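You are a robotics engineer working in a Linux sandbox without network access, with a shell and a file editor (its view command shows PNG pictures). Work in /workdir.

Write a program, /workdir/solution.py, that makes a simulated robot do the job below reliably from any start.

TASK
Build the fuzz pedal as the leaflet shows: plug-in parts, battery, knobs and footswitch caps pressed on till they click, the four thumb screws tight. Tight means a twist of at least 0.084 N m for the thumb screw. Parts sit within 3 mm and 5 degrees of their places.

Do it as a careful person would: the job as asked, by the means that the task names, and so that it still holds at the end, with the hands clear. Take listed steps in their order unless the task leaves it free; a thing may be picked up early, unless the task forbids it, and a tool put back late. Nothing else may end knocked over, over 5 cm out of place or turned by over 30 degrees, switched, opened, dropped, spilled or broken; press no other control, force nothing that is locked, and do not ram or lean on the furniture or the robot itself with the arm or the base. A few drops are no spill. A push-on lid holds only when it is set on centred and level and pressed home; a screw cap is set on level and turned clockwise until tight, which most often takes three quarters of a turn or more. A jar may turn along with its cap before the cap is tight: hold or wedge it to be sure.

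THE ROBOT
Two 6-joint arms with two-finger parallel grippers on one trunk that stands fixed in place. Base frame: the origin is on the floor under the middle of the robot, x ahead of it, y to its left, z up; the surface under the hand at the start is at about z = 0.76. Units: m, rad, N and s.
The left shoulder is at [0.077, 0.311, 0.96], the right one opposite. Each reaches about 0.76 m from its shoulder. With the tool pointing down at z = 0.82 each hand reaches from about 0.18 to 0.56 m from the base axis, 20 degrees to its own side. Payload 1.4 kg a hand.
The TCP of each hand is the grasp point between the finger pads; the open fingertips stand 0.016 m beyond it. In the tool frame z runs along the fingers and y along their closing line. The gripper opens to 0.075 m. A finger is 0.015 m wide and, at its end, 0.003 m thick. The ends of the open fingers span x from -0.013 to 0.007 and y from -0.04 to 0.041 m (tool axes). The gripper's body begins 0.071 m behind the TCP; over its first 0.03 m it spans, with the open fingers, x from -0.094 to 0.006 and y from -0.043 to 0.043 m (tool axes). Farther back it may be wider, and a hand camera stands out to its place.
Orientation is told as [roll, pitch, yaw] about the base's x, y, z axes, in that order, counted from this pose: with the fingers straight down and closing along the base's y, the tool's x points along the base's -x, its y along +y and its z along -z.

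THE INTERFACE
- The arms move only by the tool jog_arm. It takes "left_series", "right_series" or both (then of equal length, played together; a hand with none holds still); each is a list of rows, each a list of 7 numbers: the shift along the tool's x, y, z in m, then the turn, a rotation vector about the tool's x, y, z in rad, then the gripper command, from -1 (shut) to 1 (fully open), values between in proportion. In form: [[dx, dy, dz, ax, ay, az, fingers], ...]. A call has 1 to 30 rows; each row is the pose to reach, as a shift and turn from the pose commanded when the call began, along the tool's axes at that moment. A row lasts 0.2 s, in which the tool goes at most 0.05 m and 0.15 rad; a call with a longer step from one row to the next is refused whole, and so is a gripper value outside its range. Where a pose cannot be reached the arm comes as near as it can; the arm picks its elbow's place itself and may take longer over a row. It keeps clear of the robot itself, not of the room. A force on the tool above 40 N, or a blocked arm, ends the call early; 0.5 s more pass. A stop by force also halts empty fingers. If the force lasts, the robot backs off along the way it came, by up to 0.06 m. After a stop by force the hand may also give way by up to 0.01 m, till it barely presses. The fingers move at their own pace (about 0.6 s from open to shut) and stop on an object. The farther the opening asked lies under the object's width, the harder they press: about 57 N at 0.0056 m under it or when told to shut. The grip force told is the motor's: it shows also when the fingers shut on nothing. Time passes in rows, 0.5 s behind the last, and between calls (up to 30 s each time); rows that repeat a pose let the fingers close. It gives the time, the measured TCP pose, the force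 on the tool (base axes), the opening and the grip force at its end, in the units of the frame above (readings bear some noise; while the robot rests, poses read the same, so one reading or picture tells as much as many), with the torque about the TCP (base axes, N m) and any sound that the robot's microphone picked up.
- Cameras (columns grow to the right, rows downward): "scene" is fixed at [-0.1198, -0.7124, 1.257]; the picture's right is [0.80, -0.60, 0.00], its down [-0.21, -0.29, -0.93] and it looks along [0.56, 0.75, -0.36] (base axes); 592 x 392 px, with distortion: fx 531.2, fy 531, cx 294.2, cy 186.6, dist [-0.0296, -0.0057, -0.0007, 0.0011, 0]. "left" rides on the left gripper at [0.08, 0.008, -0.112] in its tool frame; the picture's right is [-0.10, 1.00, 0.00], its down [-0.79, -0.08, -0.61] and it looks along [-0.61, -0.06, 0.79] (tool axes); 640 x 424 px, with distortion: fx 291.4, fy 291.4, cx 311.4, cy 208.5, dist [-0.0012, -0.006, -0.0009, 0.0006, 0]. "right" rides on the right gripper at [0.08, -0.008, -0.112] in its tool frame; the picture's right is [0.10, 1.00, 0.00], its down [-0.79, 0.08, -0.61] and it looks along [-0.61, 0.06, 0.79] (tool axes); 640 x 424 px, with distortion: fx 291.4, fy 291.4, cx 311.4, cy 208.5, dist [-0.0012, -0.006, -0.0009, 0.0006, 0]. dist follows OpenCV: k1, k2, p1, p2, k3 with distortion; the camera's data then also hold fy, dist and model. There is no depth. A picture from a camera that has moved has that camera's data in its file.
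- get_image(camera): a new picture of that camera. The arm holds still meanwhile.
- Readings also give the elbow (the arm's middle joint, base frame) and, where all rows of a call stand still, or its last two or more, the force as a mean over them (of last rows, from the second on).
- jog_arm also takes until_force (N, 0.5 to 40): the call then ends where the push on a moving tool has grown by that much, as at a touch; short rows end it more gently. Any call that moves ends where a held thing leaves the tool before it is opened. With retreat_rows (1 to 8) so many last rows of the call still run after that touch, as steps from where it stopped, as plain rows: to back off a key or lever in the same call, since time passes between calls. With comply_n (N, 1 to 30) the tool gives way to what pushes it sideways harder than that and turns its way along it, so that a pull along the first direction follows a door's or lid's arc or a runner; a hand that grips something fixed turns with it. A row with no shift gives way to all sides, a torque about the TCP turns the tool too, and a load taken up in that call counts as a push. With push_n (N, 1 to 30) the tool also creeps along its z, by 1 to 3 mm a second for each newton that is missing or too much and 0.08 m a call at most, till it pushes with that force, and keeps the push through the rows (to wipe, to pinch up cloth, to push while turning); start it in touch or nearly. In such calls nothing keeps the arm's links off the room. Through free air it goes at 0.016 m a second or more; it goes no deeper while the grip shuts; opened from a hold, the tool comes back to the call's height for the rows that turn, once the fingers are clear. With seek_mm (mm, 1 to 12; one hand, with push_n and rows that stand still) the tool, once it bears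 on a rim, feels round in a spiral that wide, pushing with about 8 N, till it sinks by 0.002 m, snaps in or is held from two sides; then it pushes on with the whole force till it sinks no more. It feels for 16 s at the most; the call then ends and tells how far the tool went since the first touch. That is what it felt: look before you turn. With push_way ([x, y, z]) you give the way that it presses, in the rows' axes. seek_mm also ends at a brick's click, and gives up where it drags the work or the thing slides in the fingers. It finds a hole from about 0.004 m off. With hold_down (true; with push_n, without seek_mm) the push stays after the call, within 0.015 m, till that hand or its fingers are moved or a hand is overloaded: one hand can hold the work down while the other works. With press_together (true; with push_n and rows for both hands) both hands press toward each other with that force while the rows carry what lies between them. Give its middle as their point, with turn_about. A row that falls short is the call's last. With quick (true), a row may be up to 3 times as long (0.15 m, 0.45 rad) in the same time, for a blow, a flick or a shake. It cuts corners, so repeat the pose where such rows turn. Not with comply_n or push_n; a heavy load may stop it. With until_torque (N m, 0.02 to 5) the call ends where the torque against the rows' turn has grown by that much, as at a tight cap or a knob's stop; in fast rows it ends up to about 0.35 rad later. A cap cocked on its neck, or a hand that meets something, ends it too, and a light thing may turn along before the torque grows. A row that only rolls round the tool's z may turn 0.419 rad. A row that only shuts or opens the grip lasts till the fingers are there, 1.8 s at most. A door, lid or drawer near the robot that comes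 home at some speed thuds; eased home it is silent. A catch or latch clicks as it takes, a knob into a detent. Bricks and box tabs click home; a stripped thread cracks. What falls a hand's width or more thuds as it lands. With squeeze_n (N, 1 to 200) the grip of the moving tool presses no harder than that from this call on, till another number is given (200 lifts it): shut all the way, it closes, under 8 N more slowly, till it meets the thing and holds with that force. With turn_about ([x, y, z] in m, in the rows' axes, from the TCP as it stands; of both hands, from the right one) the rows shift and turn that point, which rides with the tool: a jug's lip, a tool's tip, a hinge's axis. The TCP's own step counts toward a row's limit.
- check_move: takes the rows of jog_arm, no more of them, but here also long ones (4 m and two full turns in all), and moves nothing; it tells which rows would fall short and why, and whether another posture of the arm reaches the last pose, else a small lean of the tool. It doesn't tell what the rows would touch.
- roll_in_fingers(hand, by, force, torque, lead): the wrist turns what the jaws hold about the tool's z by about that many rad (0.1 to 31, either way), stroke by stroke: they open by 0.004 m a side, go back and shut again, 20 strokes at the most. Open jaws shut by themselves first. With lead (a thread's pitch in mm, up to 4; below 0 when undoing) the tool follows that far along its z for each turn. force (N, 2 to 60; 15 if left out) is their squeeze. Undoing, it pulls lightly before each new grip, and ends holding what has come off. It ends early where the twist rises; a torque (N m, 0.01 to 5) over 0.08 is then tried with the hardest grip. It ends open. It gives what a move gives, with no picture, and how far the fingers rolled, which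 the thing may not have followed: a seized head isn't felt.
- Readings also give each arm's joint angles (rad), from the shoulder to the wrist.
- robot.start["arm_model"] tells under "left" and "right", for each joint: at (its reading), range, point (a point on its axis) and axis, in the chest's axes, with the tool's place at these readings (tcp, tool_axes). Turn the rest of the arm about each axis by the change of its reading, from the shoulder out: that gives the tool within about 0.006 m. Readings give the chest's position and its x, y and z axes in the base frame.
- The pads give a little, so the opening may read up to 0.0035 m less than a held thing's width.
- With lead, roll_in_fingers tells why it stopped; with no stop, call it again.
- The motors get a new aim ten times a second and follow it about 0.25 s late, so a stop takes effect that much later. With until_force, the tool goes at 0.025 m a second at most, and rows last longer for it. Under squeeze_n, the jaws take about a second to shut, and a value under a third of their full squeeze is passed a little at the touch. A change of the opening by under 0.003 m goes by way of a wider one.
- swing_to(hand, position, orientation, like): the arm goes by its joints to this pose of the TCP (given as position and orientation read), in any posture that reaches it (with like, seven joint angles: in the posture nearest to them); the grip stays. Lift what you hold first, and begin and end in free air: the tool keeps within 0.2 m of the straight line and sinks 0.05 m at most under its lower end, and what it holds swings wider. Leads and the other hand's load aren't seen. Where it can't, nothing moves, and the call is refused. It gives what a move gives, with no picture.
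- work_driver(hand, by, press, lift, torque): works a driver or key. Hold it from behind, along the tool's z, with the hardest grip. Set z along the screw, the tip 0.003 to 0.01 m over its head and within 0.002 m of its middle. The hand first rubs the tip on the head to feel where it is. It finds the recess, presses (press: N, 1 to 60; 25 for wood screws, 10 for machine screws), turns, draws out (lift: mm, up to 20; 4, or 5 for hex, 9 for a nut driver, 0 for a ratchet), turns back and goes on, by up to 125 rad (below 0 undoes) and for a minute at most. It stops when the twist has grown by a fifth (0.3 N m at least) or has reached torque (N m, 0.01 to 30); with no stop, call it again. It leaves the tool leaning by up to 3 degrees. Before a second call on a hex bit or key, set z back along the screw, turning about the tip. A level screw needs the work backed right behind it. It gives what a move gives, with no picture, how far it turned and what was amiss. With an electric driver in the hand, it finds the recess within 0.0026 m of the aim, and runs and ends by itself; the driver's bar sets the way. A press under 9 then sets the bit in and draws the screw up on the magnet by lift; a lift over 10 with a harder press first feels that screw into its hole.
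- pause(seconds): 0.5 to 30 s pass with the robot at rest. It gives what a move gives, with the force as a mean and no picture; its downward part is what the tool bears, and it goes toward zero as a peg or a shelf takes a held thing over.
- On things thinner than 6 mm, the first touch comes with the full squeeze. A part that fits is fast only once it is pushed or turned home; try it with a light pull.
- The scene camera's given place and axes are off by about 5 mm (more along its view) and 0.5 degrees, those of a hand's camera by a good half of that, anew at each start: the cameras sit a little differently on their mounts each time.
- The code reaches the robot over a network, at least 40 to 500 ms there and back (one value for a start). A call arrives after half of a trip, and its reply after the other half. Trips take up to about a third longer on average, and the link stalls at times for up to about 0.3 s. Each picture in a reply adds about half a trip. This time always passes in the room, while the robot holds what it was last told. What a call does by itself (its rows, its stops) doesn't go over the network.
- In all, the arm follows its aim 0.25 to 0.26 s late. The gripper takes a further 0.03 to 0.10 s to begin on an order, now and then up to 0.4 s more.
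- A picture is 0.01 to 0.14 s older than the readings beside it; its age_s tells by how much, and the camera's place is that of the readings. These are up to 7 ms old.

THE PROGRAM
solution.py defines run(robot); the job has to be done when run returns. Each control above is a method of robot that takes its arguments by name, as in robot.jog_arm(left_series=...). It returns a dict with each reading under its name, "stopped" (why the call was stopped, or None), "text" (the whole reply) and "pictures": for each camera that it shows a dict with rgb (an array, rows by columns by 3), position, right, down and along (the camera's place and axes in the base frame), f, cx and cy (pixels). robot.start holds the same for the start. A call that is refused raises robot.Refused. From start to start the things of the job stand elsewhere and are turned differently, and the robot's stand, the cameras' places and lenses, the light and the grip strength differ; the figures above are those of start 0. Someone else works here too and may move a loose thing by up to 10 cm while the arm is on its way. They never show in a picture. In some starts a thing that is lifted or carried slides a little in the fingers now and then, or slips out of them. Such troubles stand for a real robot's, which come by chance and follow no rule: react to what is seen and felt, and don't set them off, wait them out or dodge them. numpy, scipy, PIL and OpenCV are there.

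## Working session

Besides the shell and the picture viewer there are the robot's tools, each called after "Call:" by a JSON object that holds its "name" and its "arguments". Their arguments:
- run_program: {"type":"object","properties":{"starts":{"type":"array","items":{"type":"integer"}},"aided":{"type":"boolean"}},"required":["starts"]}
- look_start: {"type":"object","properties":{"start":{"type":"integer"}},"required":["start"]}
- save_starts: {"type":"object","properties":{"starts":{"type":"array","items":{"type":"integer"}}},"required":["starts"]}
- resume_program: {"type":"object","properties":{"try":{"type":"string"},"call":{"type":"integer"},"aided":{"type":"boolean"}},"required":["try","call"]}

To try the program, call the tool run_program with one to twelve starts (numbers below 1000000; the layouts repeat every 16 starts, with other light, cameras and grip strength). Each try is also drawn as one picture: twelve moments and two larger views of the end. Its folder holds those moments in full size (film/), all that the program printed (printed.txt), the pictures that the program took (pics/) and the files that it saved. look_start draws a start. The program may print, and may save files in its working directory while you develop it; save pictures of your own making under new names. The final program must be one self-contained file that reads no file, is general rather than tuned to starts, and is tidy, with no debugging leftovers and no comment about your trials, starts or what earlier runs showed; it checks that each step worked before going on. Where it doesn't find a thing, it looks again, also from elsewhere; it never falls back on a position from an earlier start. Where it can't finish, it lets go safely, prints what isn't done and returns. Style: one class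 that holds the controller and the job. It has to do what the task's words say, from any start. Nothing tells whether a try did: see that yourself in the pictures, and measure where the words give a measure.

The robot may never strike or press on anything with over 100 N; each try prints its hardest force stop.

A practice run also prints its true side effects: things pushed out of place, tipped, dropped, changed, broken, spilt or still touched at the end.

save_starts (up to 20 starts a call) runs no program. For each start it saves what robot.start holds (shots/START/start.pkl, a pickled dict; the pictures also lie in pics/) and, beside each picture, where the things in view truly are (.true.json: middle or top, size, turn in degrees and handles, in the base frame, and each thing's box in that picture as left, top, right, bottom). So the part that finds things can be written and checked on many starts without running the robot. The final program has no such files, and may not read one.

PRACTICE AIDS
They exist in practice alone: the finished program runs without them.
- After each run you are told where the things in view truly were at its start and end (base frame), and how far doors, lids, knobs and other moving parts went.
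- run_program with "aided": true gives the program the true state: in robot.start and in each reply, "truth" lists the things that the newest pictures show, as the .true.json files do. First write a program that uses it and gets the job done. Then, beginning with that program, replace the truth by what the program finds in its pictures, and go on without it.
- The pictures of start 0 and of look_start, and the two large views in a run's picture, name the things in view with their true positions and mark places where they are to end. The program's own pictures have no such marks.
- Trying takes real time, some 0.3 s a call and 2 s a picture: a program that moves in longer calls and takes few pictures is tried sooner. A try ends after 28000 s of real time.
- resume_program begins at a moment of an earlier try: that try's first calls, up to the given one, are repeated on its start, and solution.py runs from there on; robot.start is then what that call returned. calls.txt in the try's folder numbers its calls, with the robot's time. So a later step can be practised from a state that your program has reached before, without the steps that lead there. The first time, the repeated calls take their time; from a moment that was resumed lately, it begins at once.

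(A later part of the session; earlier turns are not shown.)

View /workdir/v/b.png

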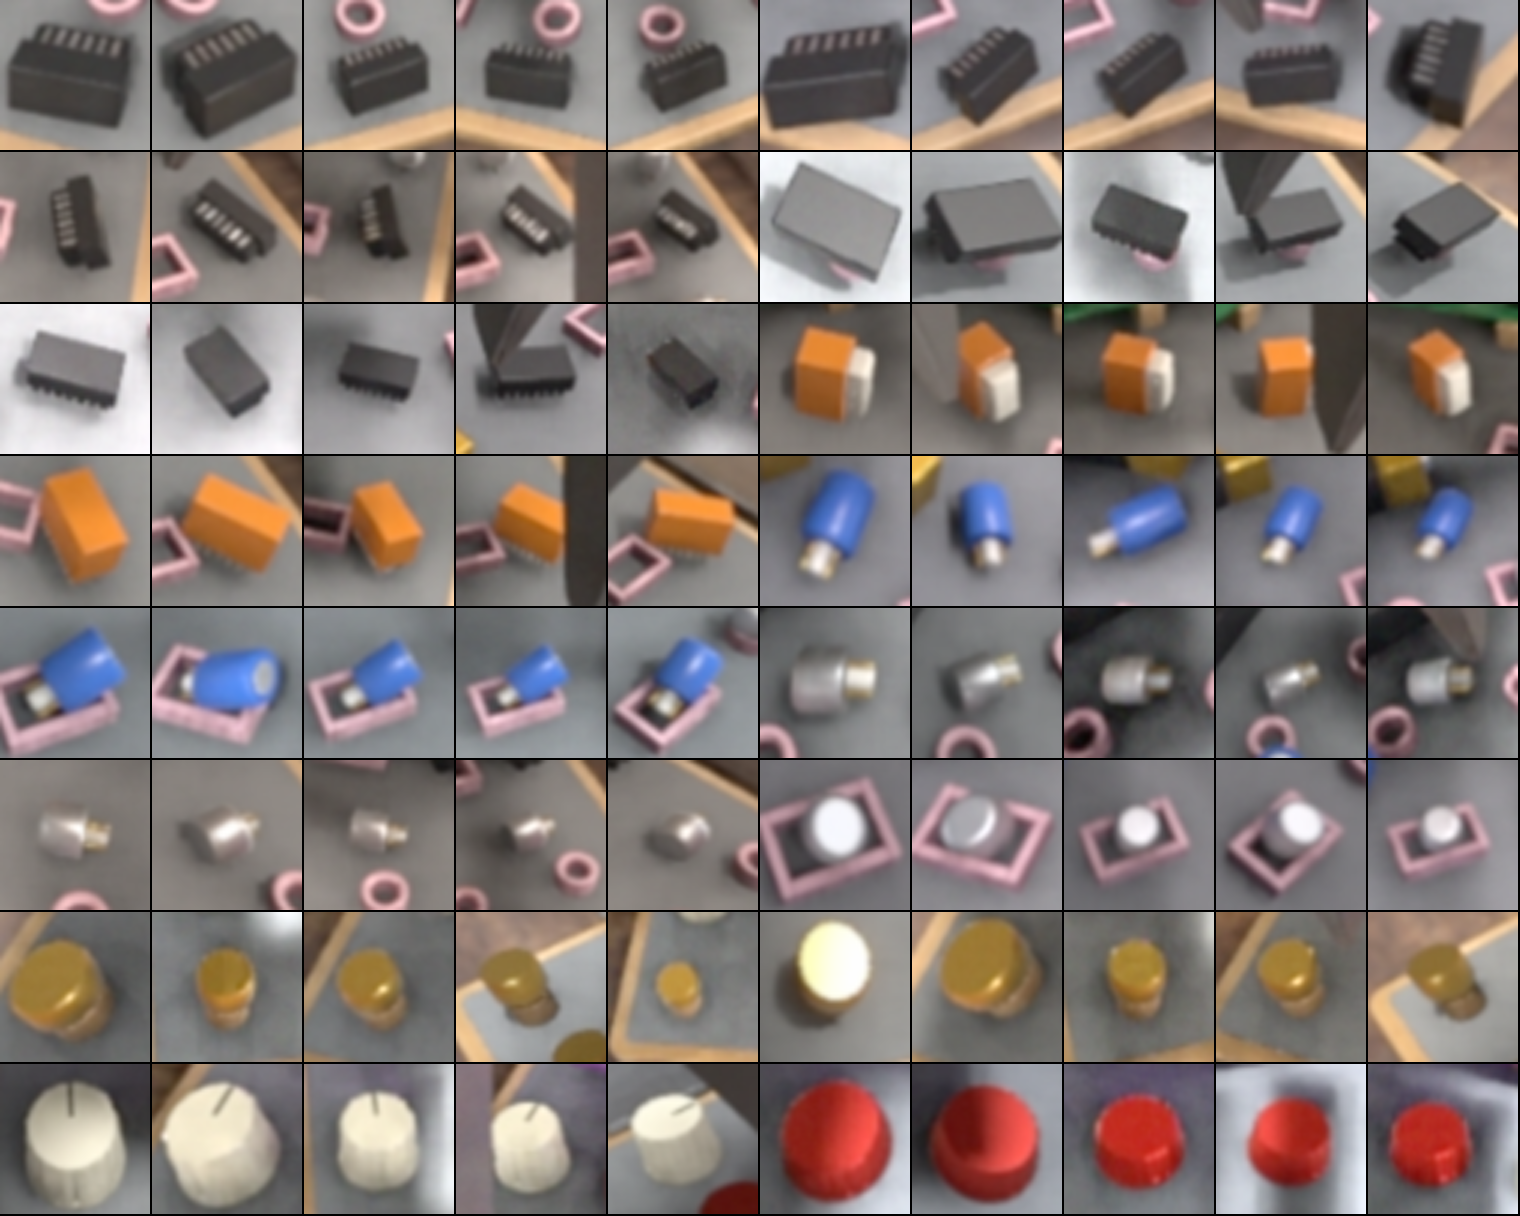

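```bash
cd /workdir; cat > dev/t11.py <<'E'
from t9 import *
from sf import refine
st={}; sets={}
for S in range(16):
  for side in('left','right'):
    b=pickle.load(open(f'/workdir/cache/{S}{side}.pkl','rb')); b.shapes=make_shapes()
    for v in b.views: v.hand=None
    for u in aligned(b,S,side):
        n=u['name']
        if n not in KIT[side] or u['tilt']>1: continue
        t=b.add(n); R=about_z(u['yaw']*DEG); P=frame(u['centre']-R@t.shape.middle,R)
        sights=[(v,b.blockers(v,t,P[:3,3])) for v in b.views if inside(v,project(v,P[:3,3]),20)]
        f=match(sights,t.shape,P,doubt(1,0.5,0.3,1.5))
        if S%4==1 or n in('cap',) and S%2: sets.setdefault(n,[]).append((frame((*f.pose[:2,3],P[2,3]),f.pose[:3,:3]),sights))
        for v,bl in sights:
            hid=silhouette(v,v.gripper,v.pose@v.tool,4); logs=np.log(v.rgb+8); hue=np.dstack([logs[...,0]-logs[...,1],logs[...,2]-logs[...,1],logs.mean(2)])
            for c in {c for c in t.shape.colours if c}:
                m=silhouette(v,t.shape,f.pose,0,c).astype(np.uint8); ring=(cv2.dilate(m,np.ones((17,17)))>cv2.dilate(m,np.ones((9,9))))&~hid; m=(cv2.erode(m,np.ones((3,3)))>0)&~hid
                if m.sum()>60: st.setdefault(n+' '+c,[]).append((hue[m]-[0,0,np.median(hue[ring][:,2])])[::5]); st.setdefault('ring '+side,[]).append(np.median(hue[ring],0)[None])
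for k,v in st.items(): v=np.vstack(v); print(k,*[np.percentile(v[:,i],[5,25,50,75,95]) for i in range(3)])
pr=doubt(1,0.25,0.2,1); sp=(1,.9,.8,.8)
for n in('capacitor','transistor'): refine(sets[n],lambda p:make_shape(cylinder(0,0,p[0],p[1],p[2])+circle(0,0,p[3],p[2])),[5.2,5.5,18,3.8] if n[0]=='c' else [4.9,5.5,14,4],'r low high disc'.split(),prior=pr,spreads=sp)
for n,h in(('chip',11),('relay',17)): refine(sets[n],lambda p:make_shape(box(0,0,p[0],p[1],p[2],p[3])),[5.5,10,5.7,h],'hx hy low high'.split(),prior=pr,spreads=sp)
refine(sets['screw'],lambda p:make_shape(cylinder(0,0,p[0],p[1],p[2])),[6.3,9,18],'r low high'.split(),prior=pr,spreads=sp)
refine(sets['knob'],lambda p:make_shape(cylinder(0,0,p[0],0,p[2],top_radius=p[1])),[10.3,8.9,17],'r top high'.split(),prior=pr,spreads=sp)
refine(sets['cap'],lambda p:make_shape(cylinder(0,0,p[0],0,p[2],top_radius=p[1])),[11.2,9.6,11],'r top high'.split(),prior=pr,spreads=sp)
refine(sets['battery'],lambda p:make_shape(box(0,(p[1]+p[2])/2,p[0],(p[2]-p[1])/2,0,p[3])+path((p[0],p[4],0),(p[0],p[4],p[3]),(-p[0],p[4],p[3]),(-p[0],p[4],0))),[12.7,-20.4,24.3,17,-9.4],'hx y0 y1 high split'.split(),prior=pr,spreads=sp)
E
python3 dev/t11.py
```

```text
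transistor silver [-0.04 -0.    0.02  0.05  0.13] [-0.1  -0.04 -0.02  0.    0.03] [-0.3  -0.02  0.21  0.47  0.85]
ring left [-0.06 -0.03 -0.01  0.02  0.15] [-0.11 -0.03  0.    0.02  0.04] [3.47 3.83 4.19 4.41 4.62]
capacitor blue [-0.47 -0.35 -0.22 -0.07  0.03] [0.01 0.26 0.49 0.6  0.67] [-0.84 -0.38 -0.01  0.32  0.75]
relay orange [0.47 0.57 0.61 0.64 0.68] [-1.11 -0.96 -0.83 -0.67 -0.4 ] [-0.88 -0.33  0.02  0.15  0.29]
screw gold [0.08 0.25 0.3  0.34 0.41] [-0.99 -0.88 -0.79 -0.64 -0.32] [-0.65 -0.22  0.04  0.26  0.69]
ring right [-0.03  0.01  0.04  0.07  0.16] [-0.12 -0.07 -0.04 -0.01  0.05] [3.39 3.68 4.11 4.63 4.9 ]
knob cream [0.   0.05 0.08 0.11 0.13] [-0.25 -0.21 -0.18 -0.14 -0.08] [-0.28  0.46  0.73  0.9   1.11]
chip black [-0.03 -0.    0.02  0.05  0.13] [-0.06 -0.02 -0.    0.01  0.05] [-1.41 -0.86 -0.71 -0.55 -0.19]
battery gold [0.03 0.23 0.28 0.32 0.37] [-1.24 -1.11 -0.95 -0.64 -0.01] [-0.72 -0.36 -0.13  0.07  0.39]
battery black [-0.04 -0.    0.02  0.06  0.22] [-0.45 -0.05 -0.02  0.01  0.06] [-1.09 -0.75 -0.54 -0.28  0.71]
cap red [1.09 1.36 1.45 1.5  1.58] [-0.27 -0.2  -0.15 -0.1  -0.01] [-1.28 -0.79 -0.42 -0.24  0.05]
{'r': 5.31, 'low': 6.51, 'high': 18.44, 'disc': 3.21} support 0.634 sd [0.02 0.13 0.11 0.02]
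{'r': 4.65, 'low': 5.13, 'high': 13.75, 'disc': 4.35} support 0.493 sd [0.02 0.13 0.11 0.02]
{'hx': 5.26, 'hy': 9.8, 'low': 5.7, 'high': 11.58} support 0.463 sd [0.03 0.03 0.18 0.16]
{'hx': 5.38, 'hy': 9.83, 'low': 6.1, 'high': 17.46} support 0.768 sd [0.03 0.03 0.16 0.14]
{'r': 6.27, 'low': 9.83, 'high': 18.28} support 0.641 sd [0.01 0.08 0.07]
{'r': 10.72, 'top': 8.96, 'high': 18.04} support 0.716 sd [0.03 0.01 0.08]Traceback (most recent call last):
  File "/workdir/dev/t11.py", line 26, in <module>
    refine(sets['cap'],lambda p:make_shape(cylinder(0,0,p[0],0,p[2],top_radius=p[1])),[11.2,9.6,11],'r top high'.split(),prior=pr,spreads=sp)
           ~~~~^^^^^^^
KeyError: 'cap'
```

```bash
cd /workdir; ls; wc -l src/* dev/*.py; cat src/a_geom.py
```

```text
cache
dev
pics
runs
shots
solution.py
src
start0
v
   288 src/a_geom.py
   155 src/b_sight.py
    22 src/c_const.py
   106 src/c_kit.py
   229 src/d_belief.py
   137 src/e_find.py
   128 src/f_move.py
   262 dev/a_geom.py
    25 dev/align.py
    41 dev/armfit.py
    32 dev/base.py
     8 dev/build.py
    11 dev/c1.py
    11 dev/cam.py
     9 dev/ed.py
    38 dev/f1.py
    37 dev/f2.py
     8 dev/f3.py
    15 dev/f4.py
    23 dev/fake.py
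    15 dev/g1.py
    30 dev/g2.py
    12 dev/g3.py
    54 dev/g4.py
    38 dev/kin.py
    18 dev/m1.py
    43 dev/m2.py
    19 dev/m3.py
    17 dev/m4.py
    34 dev/m5.py
    16 dev/mont.py
    20 dev/orth.py
    66 dev/runner.py
    26 dev/sf.py
    70 dev/sfm.py
    57 dev/shapefit.py
    13 dev/t1.py
    10 dev/t10.py
    27 dev/t11.py
    26 dev/t2.py
    23 dev/t3.py
    14 dev/t4.py
    26 dev/t5.py
     9 dev/t6.py
    41 dev/t7.py
    14 dev/t8.py
    38 dev/t9.py
    12 dev/truth.py
    34 dev/vis.py
     5 dev/x1.py
  2412 total
"""Builds the fuzz pedal with the two arms, guided by the hand cameras."""
import functools
import itertools
from types import SimpleNamespace as Record

import cv2
import numpy as np
from scipy.spatial import ConvexHull
from scipy.spatial.transform import Rotation

MM = 0.001
DEG = np.pi / 180
UP = np.array([0.0, 0.0, 1.0])
TOOL_DOWN = np.diag([-1.0, 1.0, -1.0])


# ---------------------------------------------------------------- geometry
# A pose is a 4 x 4 matrix; a step is a shift and a rotation vector, six numbers in all.

def turn(vector):
    return Rotation.from_rotvec(np.array(vector, float)).as_matrix()


def turn_of(matrix):
    return Rotation.from_matrix(matrix).as_rotvec()


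def about_z(angle):
    return turn(np.multiply.outer(angle, UP))


def about_y(angle):
    return turn(np.multiply.outer(angle, [0, 1, 0]))


def unit(vector):
    return vector / (np.linalg.norm(vector, axis=-1, keepdims=True) + 1e-12)


def ramp(value, low, high):
    return np.clip((value - low) / (high - low), 0, 1)


def wrap(angle, period=2 * np.pi):
    return (angle + period / 2) % period - period / 2


def frame(position=(0, 0, 0), rotation=np.eye(3)):
    pose = np.zeros(np.broadcast_shapes(np.shape(position)[:-1], np.shape(rotation)[:-2]) + (4, 4))
    pose[..., :3, :3], pose[..., :3, 3], pose[..., 3, 3] = rotation, position, 1
    return pose


def inverse(pose):
    return frame(-pose[:3, :3].T @ pose[:3, 3], pose[:3, :3].T)


def apply(pose, points):
    return np.asarray(points) @ pose[:3, :3].T + pose[:3, 3]


def shifted(pose, shift):
    return frame(pose[..., :3, 3] + shift, pose[..., :3, :3])


def nudged(pose, step):
    """The pose shifted by step[:3] and turned about its own origin by step[3:]."""
    return frame(pose[:3, 3] + step[..., :3], turn(step[..., 3:]) @ pose[:3, :3])


def step_between(start, end):
    return np.r_[end[:3, 3] - start[:3, 3], turn_of(end[:3, :3] @ start[:3, :3].T)]


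def yaw_of(pose):
    return np.arctan2(pose[1, 0], pose[0, 0])


def tilt_of(pose):
    return np.arccos(np.clip(pose[2, 2], -1, 1))


def leaning(yaw, lean):
    """The tool's axes when its fingers point down and lean toward the heading yaw."""
    return about_z(yaw) @ about_y(-np.asarray(lean)) @ TOOL_DOWN


def carried(lever=(0, 0, 0), axes=np.eye(3)):
    """How a step, given along the axes, moves a frame that rides at the lever's end."""
    x, y, z = lever
    jacobian = np.zeros((6, 6))
    jacobian[:3, :3] = jacobian[3:, 3:] = axes
    jacobian[:3, 3:] = np.array([[0, z, -y], [-z, 0, x], [y, -x, 0]]) @ axes
    return jacobian


def doubt(across, height, tilt, yaw):
    """The covariance of a step, from spreads in millimetres and degrees."""
    return np.diag(np.square([across * MM, across * MM, height * MM, tilt * DEG, tilt * DEG, yaw * DEG]))


# ---------------------------------------------------------------- shapes
# A shape is made of convex solids, which hide and block things, and of marks: points on its
# edges, each with its direction, the signed radius if it is on a cylinder's flank, and the
# edge's length if that is straight. Sizes in mm.

def line(start, end, spacing=3.0):
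    start, end = np.array(start, float), np.array(end, float)
    length = np.linalg.norm(end - start)
    count = int(np.clip(length / spacing + 0.37, 2, 24))
    return [Record(marks=[[*(start + (end - start) * (k + 1) / (count + 1)), *unit(end - start), 0, length]
                          for k in range(count)])]


def path(*corners, spacing=3.0):
    return sum((line(a, b, spacing) for a, b in zip(corners, corners[1:])), [])


def rect(x, y, half_x, half_y, z):
    return path(*[(x + a * half_x, y + b * half_y, z) for a, b in ((1, 1), (-1, 1), (-1, -1), (1, -1), (1, 1))])


def circle(x, y, radius, z):
    angles = np.linspace(0, 2 * np.pi, 10 if radius < 3.7 else 18, endpoint=False)
    return [Record(marks=[[x + radius * np.cos(a), y + radius * np.sin(a), z, -np.sin(a), np.cos(a), 0, 0, 0]
                          for a in angles])]


def solid(corners, colour=None):
    return [Record(corners=np.array(corners, float), colour=colour)]


def block(x, y, half_x, half_y, low, high, colour=None):
    return solid(list(itertools.product((x - half_x, x + half_x), (y - half_y, y + half_y), (low, high))), colour)


def peg(x, y, radius, low, high, colour=None, top_radius=None):
    angles = np.linspace(0, 2 * np.pi, 12, endpoint=False)
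    return solid([(x + r * np.cos(a), y + r * np.sin(a), z)
                  for r, z in ((radius, low), (top_radius or radius, high)) for a in angles], colour)


def box(x, y, half_x, half_y, low, high, colour=None, foot=True):
    parts = block(x, y, half_x, half_y, low, high, colour) + rect(x, y, half_x, half_y, high)
    if high - low > 2.7:
        for a, b in itertools.product((x - half_x, x + half_x), (y - half_y, y + half_y)):
            parts += line((a, b, low), (a, b, high), 2.0)
    return parts + (rect(x, y, half_x, half_y, low) if foot else [])


def cylinder(x, y, radius, low, high, colour=None, foot=True, top_radius=None):
    top_radius = top_radius or radius
    flanks = [[x, y, low + (high - low) * share, 0, 0, 1, side * (radius + (top_radius - radius) * share), 0]
              for share in np.linspace(0, 1, 5 if high - low < 7.3 else 7)[1:-1] for side in (-1, 1)]
    return (peg(x, y, radius, low, high, colour, top_radius) + [Record(marks=flanks)]
            + circle(x, y, top_radius, high) + (circle(x, y, radius, low) if foot else []))


def make_shape(parts):
    marks = np.array([mark for part in parts for mark in getattr(part, "marks", [])], float).reshape(-1, 8)
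    solids = [part for part in parts if hasattr(part, "corners")]
    corners = [part.corners * MM for part in solids]
    planes = np.tile([0.0, 0, 0, -1], (len(solids), 14, 1))
    skin = []
    for index, points in enumerate(corners):
        hull = ConvexHull(points)
        faces = np.unique(hull.equations.round(6) + 0.0, axis=0)[:14]
        planes[index, :len(faces)] = faces
        touching = np.abs(points @ faces[:, :3].T + faces[:, 3]) < 0.01 * MM
        for a, b in zip(*np.nonzero(np.triu(touching.astype(int) @ touching.T >= 2, 1))):
            count = min(int(np.linalg.norm(points[a] - points[b]) / (3 * MM)) + 2, 26)
            skin.append(np.linspace(points[a], points[b], count))
    every = np.vstack(corners)
    return Record(points=marks[:, :3] * MM, ways=marks[:, 3:6], radii=marks[:, 6] * MM,
                  bold=(marks[:, 7] > 62) | (marks[:, 7] < 62).all(), corners=corners,
                  planes=planes.astype(np.float32), skin=np.unique(np.vstack(skin).round(4), axis=0),
                  colours=[part.colour for part in solids], low=every.min(0), high=every.max(0),
                  middle=(every.min(0) + every.max(0)) / 2, reach=np.linalg.norm(np.ptp(every, axis=0)) / 2)


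def heights_over(shape, points):
    """The height of each point over each face of each of the shape's solids."""
    faces = shape.planes.reshape(-1, 4)
    return (points.astype(np.float32) @ faces[:, :3].T + faces[:, 3]).reshape(len(points), *shape.planes.shape[:2])


def hidden_by(shape, points, eye, margin=-0.15 * MM):
    """Which of the points the shape, grown by the margin, hides from the eye (all in the shape's frame)."""
    sight = eye - points
    share = np.clip(((shape.middle - points) * sight).sum(1) / (sight * sight).sum(1), 0, 1)
    near = np.linalg.norm(points + share[:, None] * sight - shape.middle, axis=1) < shape.reach
    hidden = np.zeros(len(points), bool)
    if near.any():
        heights = heights_over(shape, points[near])
        rate = heights_over(shape, eye[None]) - heights + np.float32(1e-9)
        cut = (np.float32(margin) - heights) / rate
        hidden[near] = (np.where(rate < 0, cut, 0).max(2) < np.where(rate >= 0, cut, 1).min(2)).any(1)
    return hidden


def clearance(shape, points, enough):
    """About how far the nearest of the points (in the shape's frame) is from the shape."""
    near = points[((points > shape.low - enough) & (points < shape.high + enough)).all(1)]
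    return min(heights_over(shape, near).max(2).min(), enough) if len(near) else enough


def gap_between(first, first_pose, second, second_pose, enough):
    relative = inverse(first_pose) @ second_pose
    if np.linalg.norm(apply(relative, second.middle) - first.middle) > first.reach + second.reach + enough:
        return enough
    return min(clearance(first, apply(relative, second.skin), enough),
               clearance(second, apply(inverse(relative), first.skin), enough))


# ---------------------------------------------------------------- arms
# Joints, as counted here: azimuth, three pitches, the wrist's sideways tilt and its roll.

def make_arm(start, side):
    model = start["arm_model"][side]
    at, limits, points, axes = (np.array(model[key])[[0, 1, 3, 4, 5, 6]] for key in ("at", "range", "point", "axis"))
    points = points + start["chest position"]
    tool = frame(np.add(model["tcp"], start["chest position"]), turn(turn_of(np.array(model["tool_axes"]).T)))
    wrist = points[4] + axes[4] * ((points[5] - points[4]) @ axes[4])
    arm = Record(base=np.r_[points[0, :2], points[1, 2]], offset=np.linalg.norm(points[1, :2] - points[0, :2]),
                 links=np.linalg.norm(np.diff([*points[1:4], wrist], axis=0), axis=1),
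                 wrist=apply(inverse(tool), wrist))
    joints = joints_for(arm, tool)
    signs = np.sign((arm_axes(arm, joints)[1] * axes).sum(1))
    arm.limits = np.sort(joints[:, None] + signs[:, None] * (limits - at[:, None]), axis=1)
    return arm


def arm_points(arm, joints):
    """Shoulder, elbow, the forearm's end and the wrist."""
    out = about_z(joints[..., 0])[..., 0]
    points = [arm.base + out * arm.offset]
    for length, pitch in zip(arm.links, np.cumsum(joints[..., 1:4], -1).T):
        points.append(points[-1] + length * (out * np.sin(pitch)[..., None] + UP * np.cos(pitch)[..., None]))
    return points


def tool_pose(arm, joints):
    angles = np.stack([joints[..., 1:4].sum(-1), joints[..., 4], joints[..., 5]], -1)
    rotation = about_z(joints[..., 0]) @ Rotation.from_euler("YXZ", angles).as_matrix()
    return frame(arm_points(arm, joints)[-1] - rotation @ arm.wrist, rotation)


def joints_for(arm, pose):
    """The joints that give the tool this pose; where it is out of reach, the elbow comes out straight."""
    wrist = pose[..., :3, 3] + pose[..., :3, :3] @ arm.wrist - arm.base
    azimuth = np.arctan2(wrist[..., 1], wrist[..., 0])
    local = about_z(-azimuth) @ pose[..., :3, :3]
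    pitch = np.arctan2(local[..., 0, 2], local[..., 2, 2]) % (2 * np.pi)
    upper, fore, last = arm.links
    out = np.hypot(wrist[..., 0], wrist[..., 1]) - arm.offset - last * np.sin(pitch)
    up = wrist[..., 2] - last * np.cos(pitch)
    elbow = np.arccos(np.clip((out ** 2 + up ** 2 - upper ** 2 - fore ** 2) / (2 * upper * fore), -1, 1))
    shoulder = np.arctan2(out, up) - np.arctan2(fore * np.sin(elbow), upper + fore * np.cos(elbow))
    return np.stack([azimuth, shoulder, elbow, pitch - shoulder - elbow,
                     -np.arcsin(np.clip(local[..., 1, 2], -1, 1)), np.arctan2(local[..., 1, 0], local[..., 1, 1])], -1)


def joint_room(arm, joints):
    """The least angle left to a joint's stop; a nearly straight elbow counts as one."""
    room = np.minimum(joints - arm.limits[:, 0], arm.limits[:, 1] - joints)
    return np.minimum(room.min(-1), joints[..., 2] - 0.4)


def arm_axes(arm, joints):
    """A point on each joint's axis, and that axis."""
    points = arm_points(arm, joints)
    plane = about_z(joints[0])
    axes = [UP, *[plane[:, 1]] * 3, (plane @ about_y(joints[1:4].sum()))[:, 0], tool_pose(arm, joints)[:3, 2]]
    return np.array([arm.base, *points, points[-1]]), np.array(axes)


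def arm_jacobian(arm, joints, point):
    points, axes = arm_axes(arm, joints)
    return np.vstack([np.cross(axes, point - points).T, axes.T])


def gravity_loads(arm, joints):
    """Roughly the torque (N m) that the arm's weight puts on each joint."""
    points, axes = arm_axes(arm, joints)
    middles = np.array([*(points[1:3] + points[2:4]) / 2, points[3], points[4],
                        apply(tool_pose(arm, joints), (-0.04, 0, -0.1))])
    torques = np.cross(middles - points[:, None], -9.8 * np.outer([1.4, 0.9, 0.45, 0.4, 0.7], UP))
    return np.triu((torques * axes[:, None]).sum(2), -1).sum(1)
```

```bash
cd /workdir; cat src/b_sight.py src/c_const.py src/c_kit.py
```

```text
# ---------------------------------------------------------------- pictures

def make_view(picture):
    """A picture without lens distortion, with the camera's pose as it was read and a field of edge directions."""
    matrix = np.array([[picture["f"], 0, picture["cx"]], [0, picture.get("fy", picture["f"]), picture["cy"]], [0, 0, 1]])
    rgb = cv2.undistort(np.ascontiguousarray(picture["rgb"]), matrix, np.array(picture.get("dist", [0.0] * 5), float))
    rgb = cv2.GaussianBlur(rgb.astype(np.float32), (0, 0), 0.6)
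    down, across = np.gradient(np.sqrt(rgb + 8), axis=(0, 1))
    strongest = cv2.dilate((across ** 2 + down ** 2).sum(2), np.ones((3, 3)))[..., None]
    field = np.dstack([(across ** 2 - down ** 2).sum(2), 2 * (across * down).sum(2)]) / (strongest + 0.01)
    field = cv2.GaussianBlur(1.5 * field, (0, 0), 0.7)
    axes = turn(turn_of(np.array([picture["right"], picture["down"], picture["along"]]).T))
    return Record(name="view", rgb=rgb, fields={0: field}, focal=np.diag(matrix)[:2], centre=matrix[:2, 2],
                  size=np.array(rgb.shape[1::-1]), read=frame(picture["position"], axes))


def edge_field(view, blur):
    level = min((0, 1.5, 3, 6), key=lambda each: abs(each - blur))
    if level not in view.fields:
        view.fields[level] = cv2.GaussianBlur(view.fields[0], (0, 0), level) * np.float32(1 + level / 4)
    return view.fields[level]


def project(view, points):
    local = (np.asarray(points) - view.pose[:3, 3]) @ view.pose[:3, :3]
    return local[..., :2] / np.maximum(local[..., 2:], 1e-3) * view.focal + view.centre


def inside(view, pixels, margin=4):
    return ((pixels > margin) & (pixels < view.size - 1 - margin)).all(-1)


def sample(image, pixels):
    """The image's values at the pixels, which come as an array of rows by columns by 2."""
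    return cv2.remap(image, np.clip(pixels, -9, 9999).astype(np.float32), None, cv2.INTER_LINEAR)


def silhouette(view, shape, pose, grow=0, colour=None):
    """A mask of the pixels that the shape's solids cover, or those of them that have this colour."""
    mask = np.zeros(view.size[::-1], np.uint8)
    for corners, each in zip(shape.corners, shape.colours):
        points = apply(pose, corners)
        if colour in (None, each) and ((points - view.pose[:3, 3]) @ view.pose[:3, 2]).min() > 0.005:
            cv2.fillConvexPoly(mask, cv2.convexHull((project(view, points) * 8).astype(np.int32)), 1, shift=3)
    return cv2.dilate(mask, np.ones((2 * grow + 1,) * 2, np.uint8)) > 0


def tint(view, colour):
    """How surely each pixel has this colour, from 0 to 1."""
    if colour not in view.tints:
        logs = np.log(view.rgb + 8)
        hue = np.dstack([logs[..., 0] - logs[..., 1], logs[..., 2] - logs[..., 1]])
        if colour in HUES:
            wanted, least, width = np.array(HUES[colour][:2]), *HUES[colour][2:]
            along = hue @ wanted / (wanted @ wanted)
            stray = hue @ (unit(wanted)[::-1] * [1, -1]) / np.maximum(along, 0.6) / width
            sureness = ramp(along, least - 0.15, least + 0.15) * np.exp(-0.5 * stray ** 4)
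        else:
            grey = view.rgb.mean(2)
            around = cv2.resize(cv2.medianBlur(grey[::4, ::4].astype(np.uint8), 21), tuple(view.size))
            light = np.log((grey + 8) / (around + 8.0))
            plain = 1 - ramp(np.linalg.norm(hue, axis=2), 0.22, 0.4)
            sureness = plain * {"black": ramp(-light, 0.35, 0.7), "cream": ramp(light, 0.1, 0.35),
                                "silver": np.maximum(ramp(light, 0.05, 0.3), ramp(-light, 0.1, 0.3) * ramp(light, -0.8, -0.5) / 2)}[colour]
        view.tints[colour] = sureness.astype(np.float32)
    return view.tints[colour]


def seen_marks(view, shape, pose, blockers, bold=False, margin=4):
    """The shape's marks in sight, or those on its long edges: places, pixels and normals in the picture."""
    eye = view.pose[:3, 3]
    sight = unit(shape.points - apply(inverse(pose), eye))
    points = apply(pose, shape.points + unit(sight[:, [1, 0, 2]] * [-1, 1, 0]) * shape.radii[:, None])
    index = np.nonzero(inside(view, project(view, points), margin) & ((points - eye) @ view.pose[:3, 2] > 0.02)
                       & (np.abs((sight * shape.ways).sum(1)) < 0.98) & (shape.bold | (not bold)))[0]
    for other, other_pose, grown in [(shape, pose, -0.3 * MM), *blockers]:
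        back = inverse(other_pose)
        index = index[~hidden_by(other, apply(back, points[index]), apply(back, eye), grown)]
    pixels = project(view, points[index])
    along = project(view, points[index] + shape.ways[index] @ pose[:3, :3].T * MM) - pixels
    return Record(view=view, index=index, points=points[index], pixels=pixels, normals=unit(along[:, ::-1] * [1, -1]))


def mark_jacobian(marks, origin):
    """Pixels that each mark moves along its normal per step of its shape about the origin."""
    view = marks.view
    local = (marks.points - view.pose[:3, 3]) @ view.pose[:3, :3]
    flat = marks.normals * view.focal / local[:, 2:]
    push = np.c_[flat, -(flat * local[:, :2]).sum(1) / local[:, 2]] @ view.pose[:3, :3].T
    return np.c_[push, np.cross(marks.points - origin, push)]


def edge_agreement(marks, origin, steps, blur):
    """For each step of the shape and each mark, how well an edge runs there: 1 at best, 0 by chance."""
    view, (x, y) = marks.view, marks.normals.T
    moves = np.concatenate([np.broadcast_to(np.eye(3)[:, None], (3, len(x), 3)),
                            np.cross(np.eye(3)[:, None], marks.points - origin), [marks.points - view.pose[:3, 3]]])
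    lens = view.pose[:3, :3] @ np.array([[view.focal[0], 0, 0], [0, view.focal[1], 0], [*view.centre, 1]])
    steps = np.c_[steps, np.ones(len(steps))].astype(np.float32)
    u, v, depth = (steps @ (moves @ column).astype(np.float32) for column in lens.T)
    depth = np.maximum(depth, 0.01)
    found = cv2.remap(edge_field(view, blur), u / depth, v / depth, cv2.INTER_LINEAR)
    return found[..., 0] * (x * x - y * y).astype(np.float32) + found[..., 1] * (2 * x * y).astype(np.float32)


def nearest_edges(marks, spread):
    """For each mark the colour edge that best fits it: its offset in pixels and its weight."""
    steps = np.arange(-int(6 * spread) - 3, int(6 * spread) + 4) / 2
    spots = marks.pixels[:, None] + steps[None, :, None] * marks.normals[:, None]
    colours = sum(sample(marks.view.rgb, spots + side * marks.normals[:, None, ::-1] * [1, -1]) for side in (-1, 0, 1)) / 3
    change = np.linalg.norm(colours[:, 2:] - colours[:, :-2], axis=2) / np.sqrt(colours.mean(axis=(1, 2))[:, None] + 8)
    before, here, after = change[:, :-2], change[:, 1:-1], change[:, 2:]
    peak = (here > before) & (here >= after) & (here > 0.22)
    places = steps[2:-2] + np.where(peak, (before - after) / np.minimum(4 * (before + after - 2 * here), -1e-6), 0)
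    merit = np.where(peak, here / (here + 0.7), 0) * np.exp(-0.5 * (places / spread) ** 2)
    best = (np.arange(len(merit)), merit.argmax(1))
    return places[best], merit[best]


def match(sights, shape, start, covariance):
    """Fits a shape to the edges in the sights (pairs of view and blockers), from a pose known that well."""
    def look(bold=False):
        return [marks for marks in (seen_marks(view, shape, pose, blockers, bold) for view, blockers in sights)
                if len(marks.index) > 2]

    def jacobian():
        return np.vstack([mark_jacobian(marks, pose[:3, 3]) for marks in seen])

    pose, prior = start, np.linalg.inv(covariance)
    seen, spread, random = look(), covariance, np.random.default_rng(0)
    for attempt in range(9):
        play = np.sqrt(((jacobian() @ spread) * jacobian()).sum(1).mean()) if seen else 0
        if play < 0.9:
            break
        seen = play > 3 and look(bold=True) or look()
        steps = random.normal(size=(int(min(300 * play, 2500)), 6)) @ np.linalg.cholesky(spread).T
        steps[0] = 0
        away = steps + step_between(start, pose)
        scores = sum(edge_agreement(marks, pose[:3, 3], steps, play / 3).sum(1) for marks in seen)
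        best = steps[np.argsort(((away @ prior) * away).sum(1) / 2 - scores)[:12]]
        pose, spread = nudged(pose, best[0]), spread * 0.12 + (best - best[0]).T @ (best - best[0]) / 30
    for spread in (1.3, 1.0, 0.8, 0.7, None):
        seen = look()
        if not seen:
            return Record(pose=pose, count=0, support=0.0, merit=0.0)
        rows = jacobian()
        offsets, weights = np.hstack([nearest_edges(marks, spread or 0.7) for marks in seen])
        information, pull = rows.T @ (rows * weights[:, None]) / 0.3, rows.T @ (weights * offsets) / 0.3
        if spread:
            pose = nudged(pose, np.linalg.solve(information + prior, pull - prior @ step_between(start, pose)))
    agreement = np.hstack([edge_agreement(marks, pose[:3, 3], np.zeros((1, 6)), 0)[0] for marks in seen])
    return Record(pose=pose, information=information, pull=pull, count=len(agreement), support=agreement.mean(),
                  merit=(agreement - 0.2).sum())


TABLE_HEIGHT = 0.76
WIDEST = 0.075
HEADROOM = 0.097
SIGHT_LINE = np.array([-0.55, 0, 0.835])
JOINT_OFFSET = np.array([0.03, 0.02, 0.02, 0.045, 0.04, 0.045])
JOINT_SLACK = np.array([0.9, 0.8, 0.9, 1.0, 0.9, 0.6]) * 1e-3
JOINT_PLAY = np.array([2.85, 0.8, 0.6, 0.1, 0.6, 0.85]) * 1e-3
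JOINT_SAG = np.array([0, 1.3, 2.7, 3.5, 3.5, 0]) * 1e-3
JOINT_SAG_DOUBT = np.array([0.01, 0.6, 1.8, 5, 4, 0.01]) * 1e-3
JOINT_FRICTION = np.array([3.8, 15, 9.5, 7, 5, 6.5]) * 1e-3
LEAST_JOINT_STEP = np.array([1, 1.2, 2.5, 2.5, 1.5, 2]) * 1e-3
VIEWS_KEPT = 8
# The large things, each with its height over the table as the kit is laid out.
DECKS = {"board": 0.038, "panel": 0.0412, "enclosure": 0.0, "parts tray": 0.026, "panel tray": 0.026}
LANDMARKS = ("board", "panel", "enclosure")

# A colour as log(red / green) and log(blue / green), the least share of that, and its width.
HUES = {"green": (-1.05, -0.55, 0.5, 0.3), "purple": (0.8, 0.95, 0.5, 0.3), "blue": (-0.55, 0.8, 0.45, 0.3),
        "orange": (0.65, -1.2, 0.65, 0.22), "gold": (0.28, -1.0, 0.6, 0.16), "red": (1.6, 0.0, 0.55, 0.35)}
UPRIGHT_BONUS = 3.0


# ---------------------------------------------------------------- the kit and the gripper, in mm
# In a thing's own frame x points away from the builder and z up, as it stands in the finished pedal.

@functools.lru_cache(maxsize=64)
def gripper_shape(opening):
    parts = block(-42, 0, 52, opening / 2 + 32, -71, -57) + block(-44, 0, 52, 45, -125, -71)
    for side in (-1, 1):
        def at(x, out, z):
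            return x, side * (opening / 2 + out), z

        levels = [[at(x, out, z) for x in (far, 7.1) for out in (0, thick)]
                  for far, thick, z in ((-5, 2.7, 14.3), (-25.5, 7.5, -12.6), (-60, 26, -57))]
        parts += solid(levels[0] + levels[1]) + solid(levels[1] + levels[2])
        parts += path(at(-26.6, 0, -14), at(-5, 0, 14.4), at(7.1, 0, 14.3), at(7.1, 2.73, 14.3),
                      at(7.1, 7.45, -12.55), at(7.1, 17.24, -36), spacing=2.0)
    return make_shape(parts)


def camera_shape():
    return make_shape(block(0, 0, 24, 24, -27, 3))


def tray_parts():
    return block(0, 0, 105, 95.2, -26, 0) + rect(0, 0, 100.2, 90.3, 0) + rect(0, 0, 105, 95.2, -1.1)


def parts_tray_shape():
    parts = tray_parts() + box(-73.5, 0, 6.8, 11.5, 0, 5.4) + box(-24.5, -48, 6.8, 11.5, 0, 5.4)
    for side in (-1, 1):
        parts += cylinder(-73.5, side * 34, 5.7, 0, 5.4) + cylinder(-73.5, side * 68, 5.7, 0, 5.4)
        parts += block(56, side * 30, 36, 4, 0, 10)
    return make_shape(parts)


def enclosure_shape():
    parts = block(0, 0, 59, 72.5, 0, 5) + rect(0, 0, 59, 72.5, 35) + rect(0, 0, 59, 72.5, 2)
    for a in (-1, 1):
        parts += block(a * 57.5, 0, 1.5, 72.5, 0, 35) + block(0, a * 71, 59, 1.5, 0, 35)
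        parts += line((a * 56, -59.5, 35), (a * 56, 59.5, 35)) + line((-46, a * 69.5, 35), (46, a * 69.5, 35))
        for b in (-1, 1):
            parts += block(a * 52.5, b * 66, 6.5, 6.5, 0, 35) + circle(a * 51, b * 64.5, 2.2, 35)
            parts += path((a * 56, b * 59.5, 35), (a * 46, b * 59.5, 35), (a * 46, b * 69.5, 35))
            parts += line((a * 59, b * 72.5, 2), (a * 59, b * 72.5, 35), 5)
        parts += cylinder(-7.3, a * 46.3, 3.2, 5, 8.7, "gold") + cylinder(46.4, a * 46.3, 3.2, 5, 8.7, "gold")
        parts += cylinder(-7.3, a * 46.3, 1.6, 8.7, 18, foot=False)
        parts += block(-36.5 + a * 15.1, 0, 1.1, 28.1, 5, 10, "black") + block(-36.5, a * 27, 16.2, 1.1, 5, 10, "black")
    return make_shape(parts + rect(-36.5, 0, 16.2, 28.1, 10) + rect(-36.5, 0, 16.2, 28.1, 5))


def board_shape():
    parts = box(0, 0, 33, 52.2, -1.6, 0, "green", foot=False) + circle(-26.3, 46, 2.2, 0) + circle(-26.3, -46, 2.2, 0)
    for x in (0.7, -22.3):
        parts += box(x, 0, 5.9, 10.4, 0, 5.4, "black")
        parts += cylinder(x, 31, 5.5, 0, 5.5, "black") + cylinder(x, -31, 5.5, 0, 5.5, "black")
    for y in (-36, 0, 36):
        parts += box(22.6, y, 5.7, 5.7, 0, 11, "silver") + cylinder(22.6, y, 2.9, 11, 39.7, "silver", foot=False)
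    return make_shape(parts)


def panel_shape():
    parts = box(0, 0, 59.3, 72.7, -2, 0, "purple", foot=False) + box(0, 0, 2, 29.7, 0, 20)
    for side in (-1, 1):
        parts += circle(51, side * 64.5, 2.5, 0) + circle(-51, side * 64.5, 2.5, 0) + circle(41, side * 36, 4.4, 0)
        parts += cylinder(-29.8, side * 42.1, 4.6, 2.5, 16.4, foot=False) + peg(-29.8, side * 42.1, 7, 0, 2.5)
        parts += block(-29.8, side * 42.1, 6, 6, -13, -2)
    return make_shape(parts + circle(41, 0, 4.4, 0))


def make_shapes():
    def can(radius, height, colour):
        return make_shape(cylinder(0, 0, radius, 5.5, height, colour) + cylinder(0, 0, 3, 0, 5.5))

    def brick(height, colour):
        return make_shape(box(0, 0, 5.5, 10, 5.5, height, colour) + box(0, 0, 3.7, 8.2, 0, 5.5))

    battery = (block(0, 7.45, 12.7, 16.85, 0, 17, "black") + block(0, -14.9, 12.7, 5.5, 0, 17, "gold")
               + box(0, 1.95, 12.7, 22.35, 0, 17)[1:] + block(0, -22.4, 10, 2.1, 5, 12)
               + path((12.7, -9.4, 0), (12.7, -9.4, 17), (-12.7, -9.4, 17), (-12.7, -9.4, 0), (12.7, -9.4, 0)))
    return {"table": make_shape(block(0, 0, 900, 900, -40, 0)), "camera": camera_shape(),
            "parts tray": parts_tray_shape(), "panel tray": make_shape(tray_parts()),
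            "enclosure": enclosure_shape(), "board": board_shape(), "panel": panel_shape(),
            "capacitor": can(5.25, 18, "blue"), "transistor": can(4.9, 14, "silver"),
            "chip": brick(11, "black"), "relay": brick(17, "orange"), "battery": make_shape(battery),
            "screw": make_shape(cylinder(0, 0, 6.3, 9, 18, "gold") + cylinder(0, 0, 2, 0, 9)),
            "knob": make_shape(cylinder(0, 0, 10.3, 0, 17, "cream", top_radius=8.9)),
            "cap": make_shape(cylinder(0, 0, 11.2, 0, 11, "red", top_radius=9.6))}


def resting_turns(name):
    """The ways in which a thing may stand or lie, the upright ones first."""
    def around(tilt, count, period=360):
        return [about_z(yaw) @ turn(np.array(tilt) * DEG) for yaw in np.arange(count) * period / count * DEG]

    if name == "battery":
        return around((0, 0, 0), 36)
    if name in ("chip", "relay"):
        return (around((0, 0, 0), 12, 180) + around((0, 70 if name == "chip" else 90, 0), 20)
                + around((90, 0, 0), 20) + around((180, 0, 0), 10, 180))
    return around((0, 0, 0), 1) + around((0, 90, 0), 20) + around((180, 0, 0), 1)


def least_support(thing):
    """The share of a thing's edges that a picture must bear out."""
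    return 0.5 if "tray" in thing.name else 0.37
```

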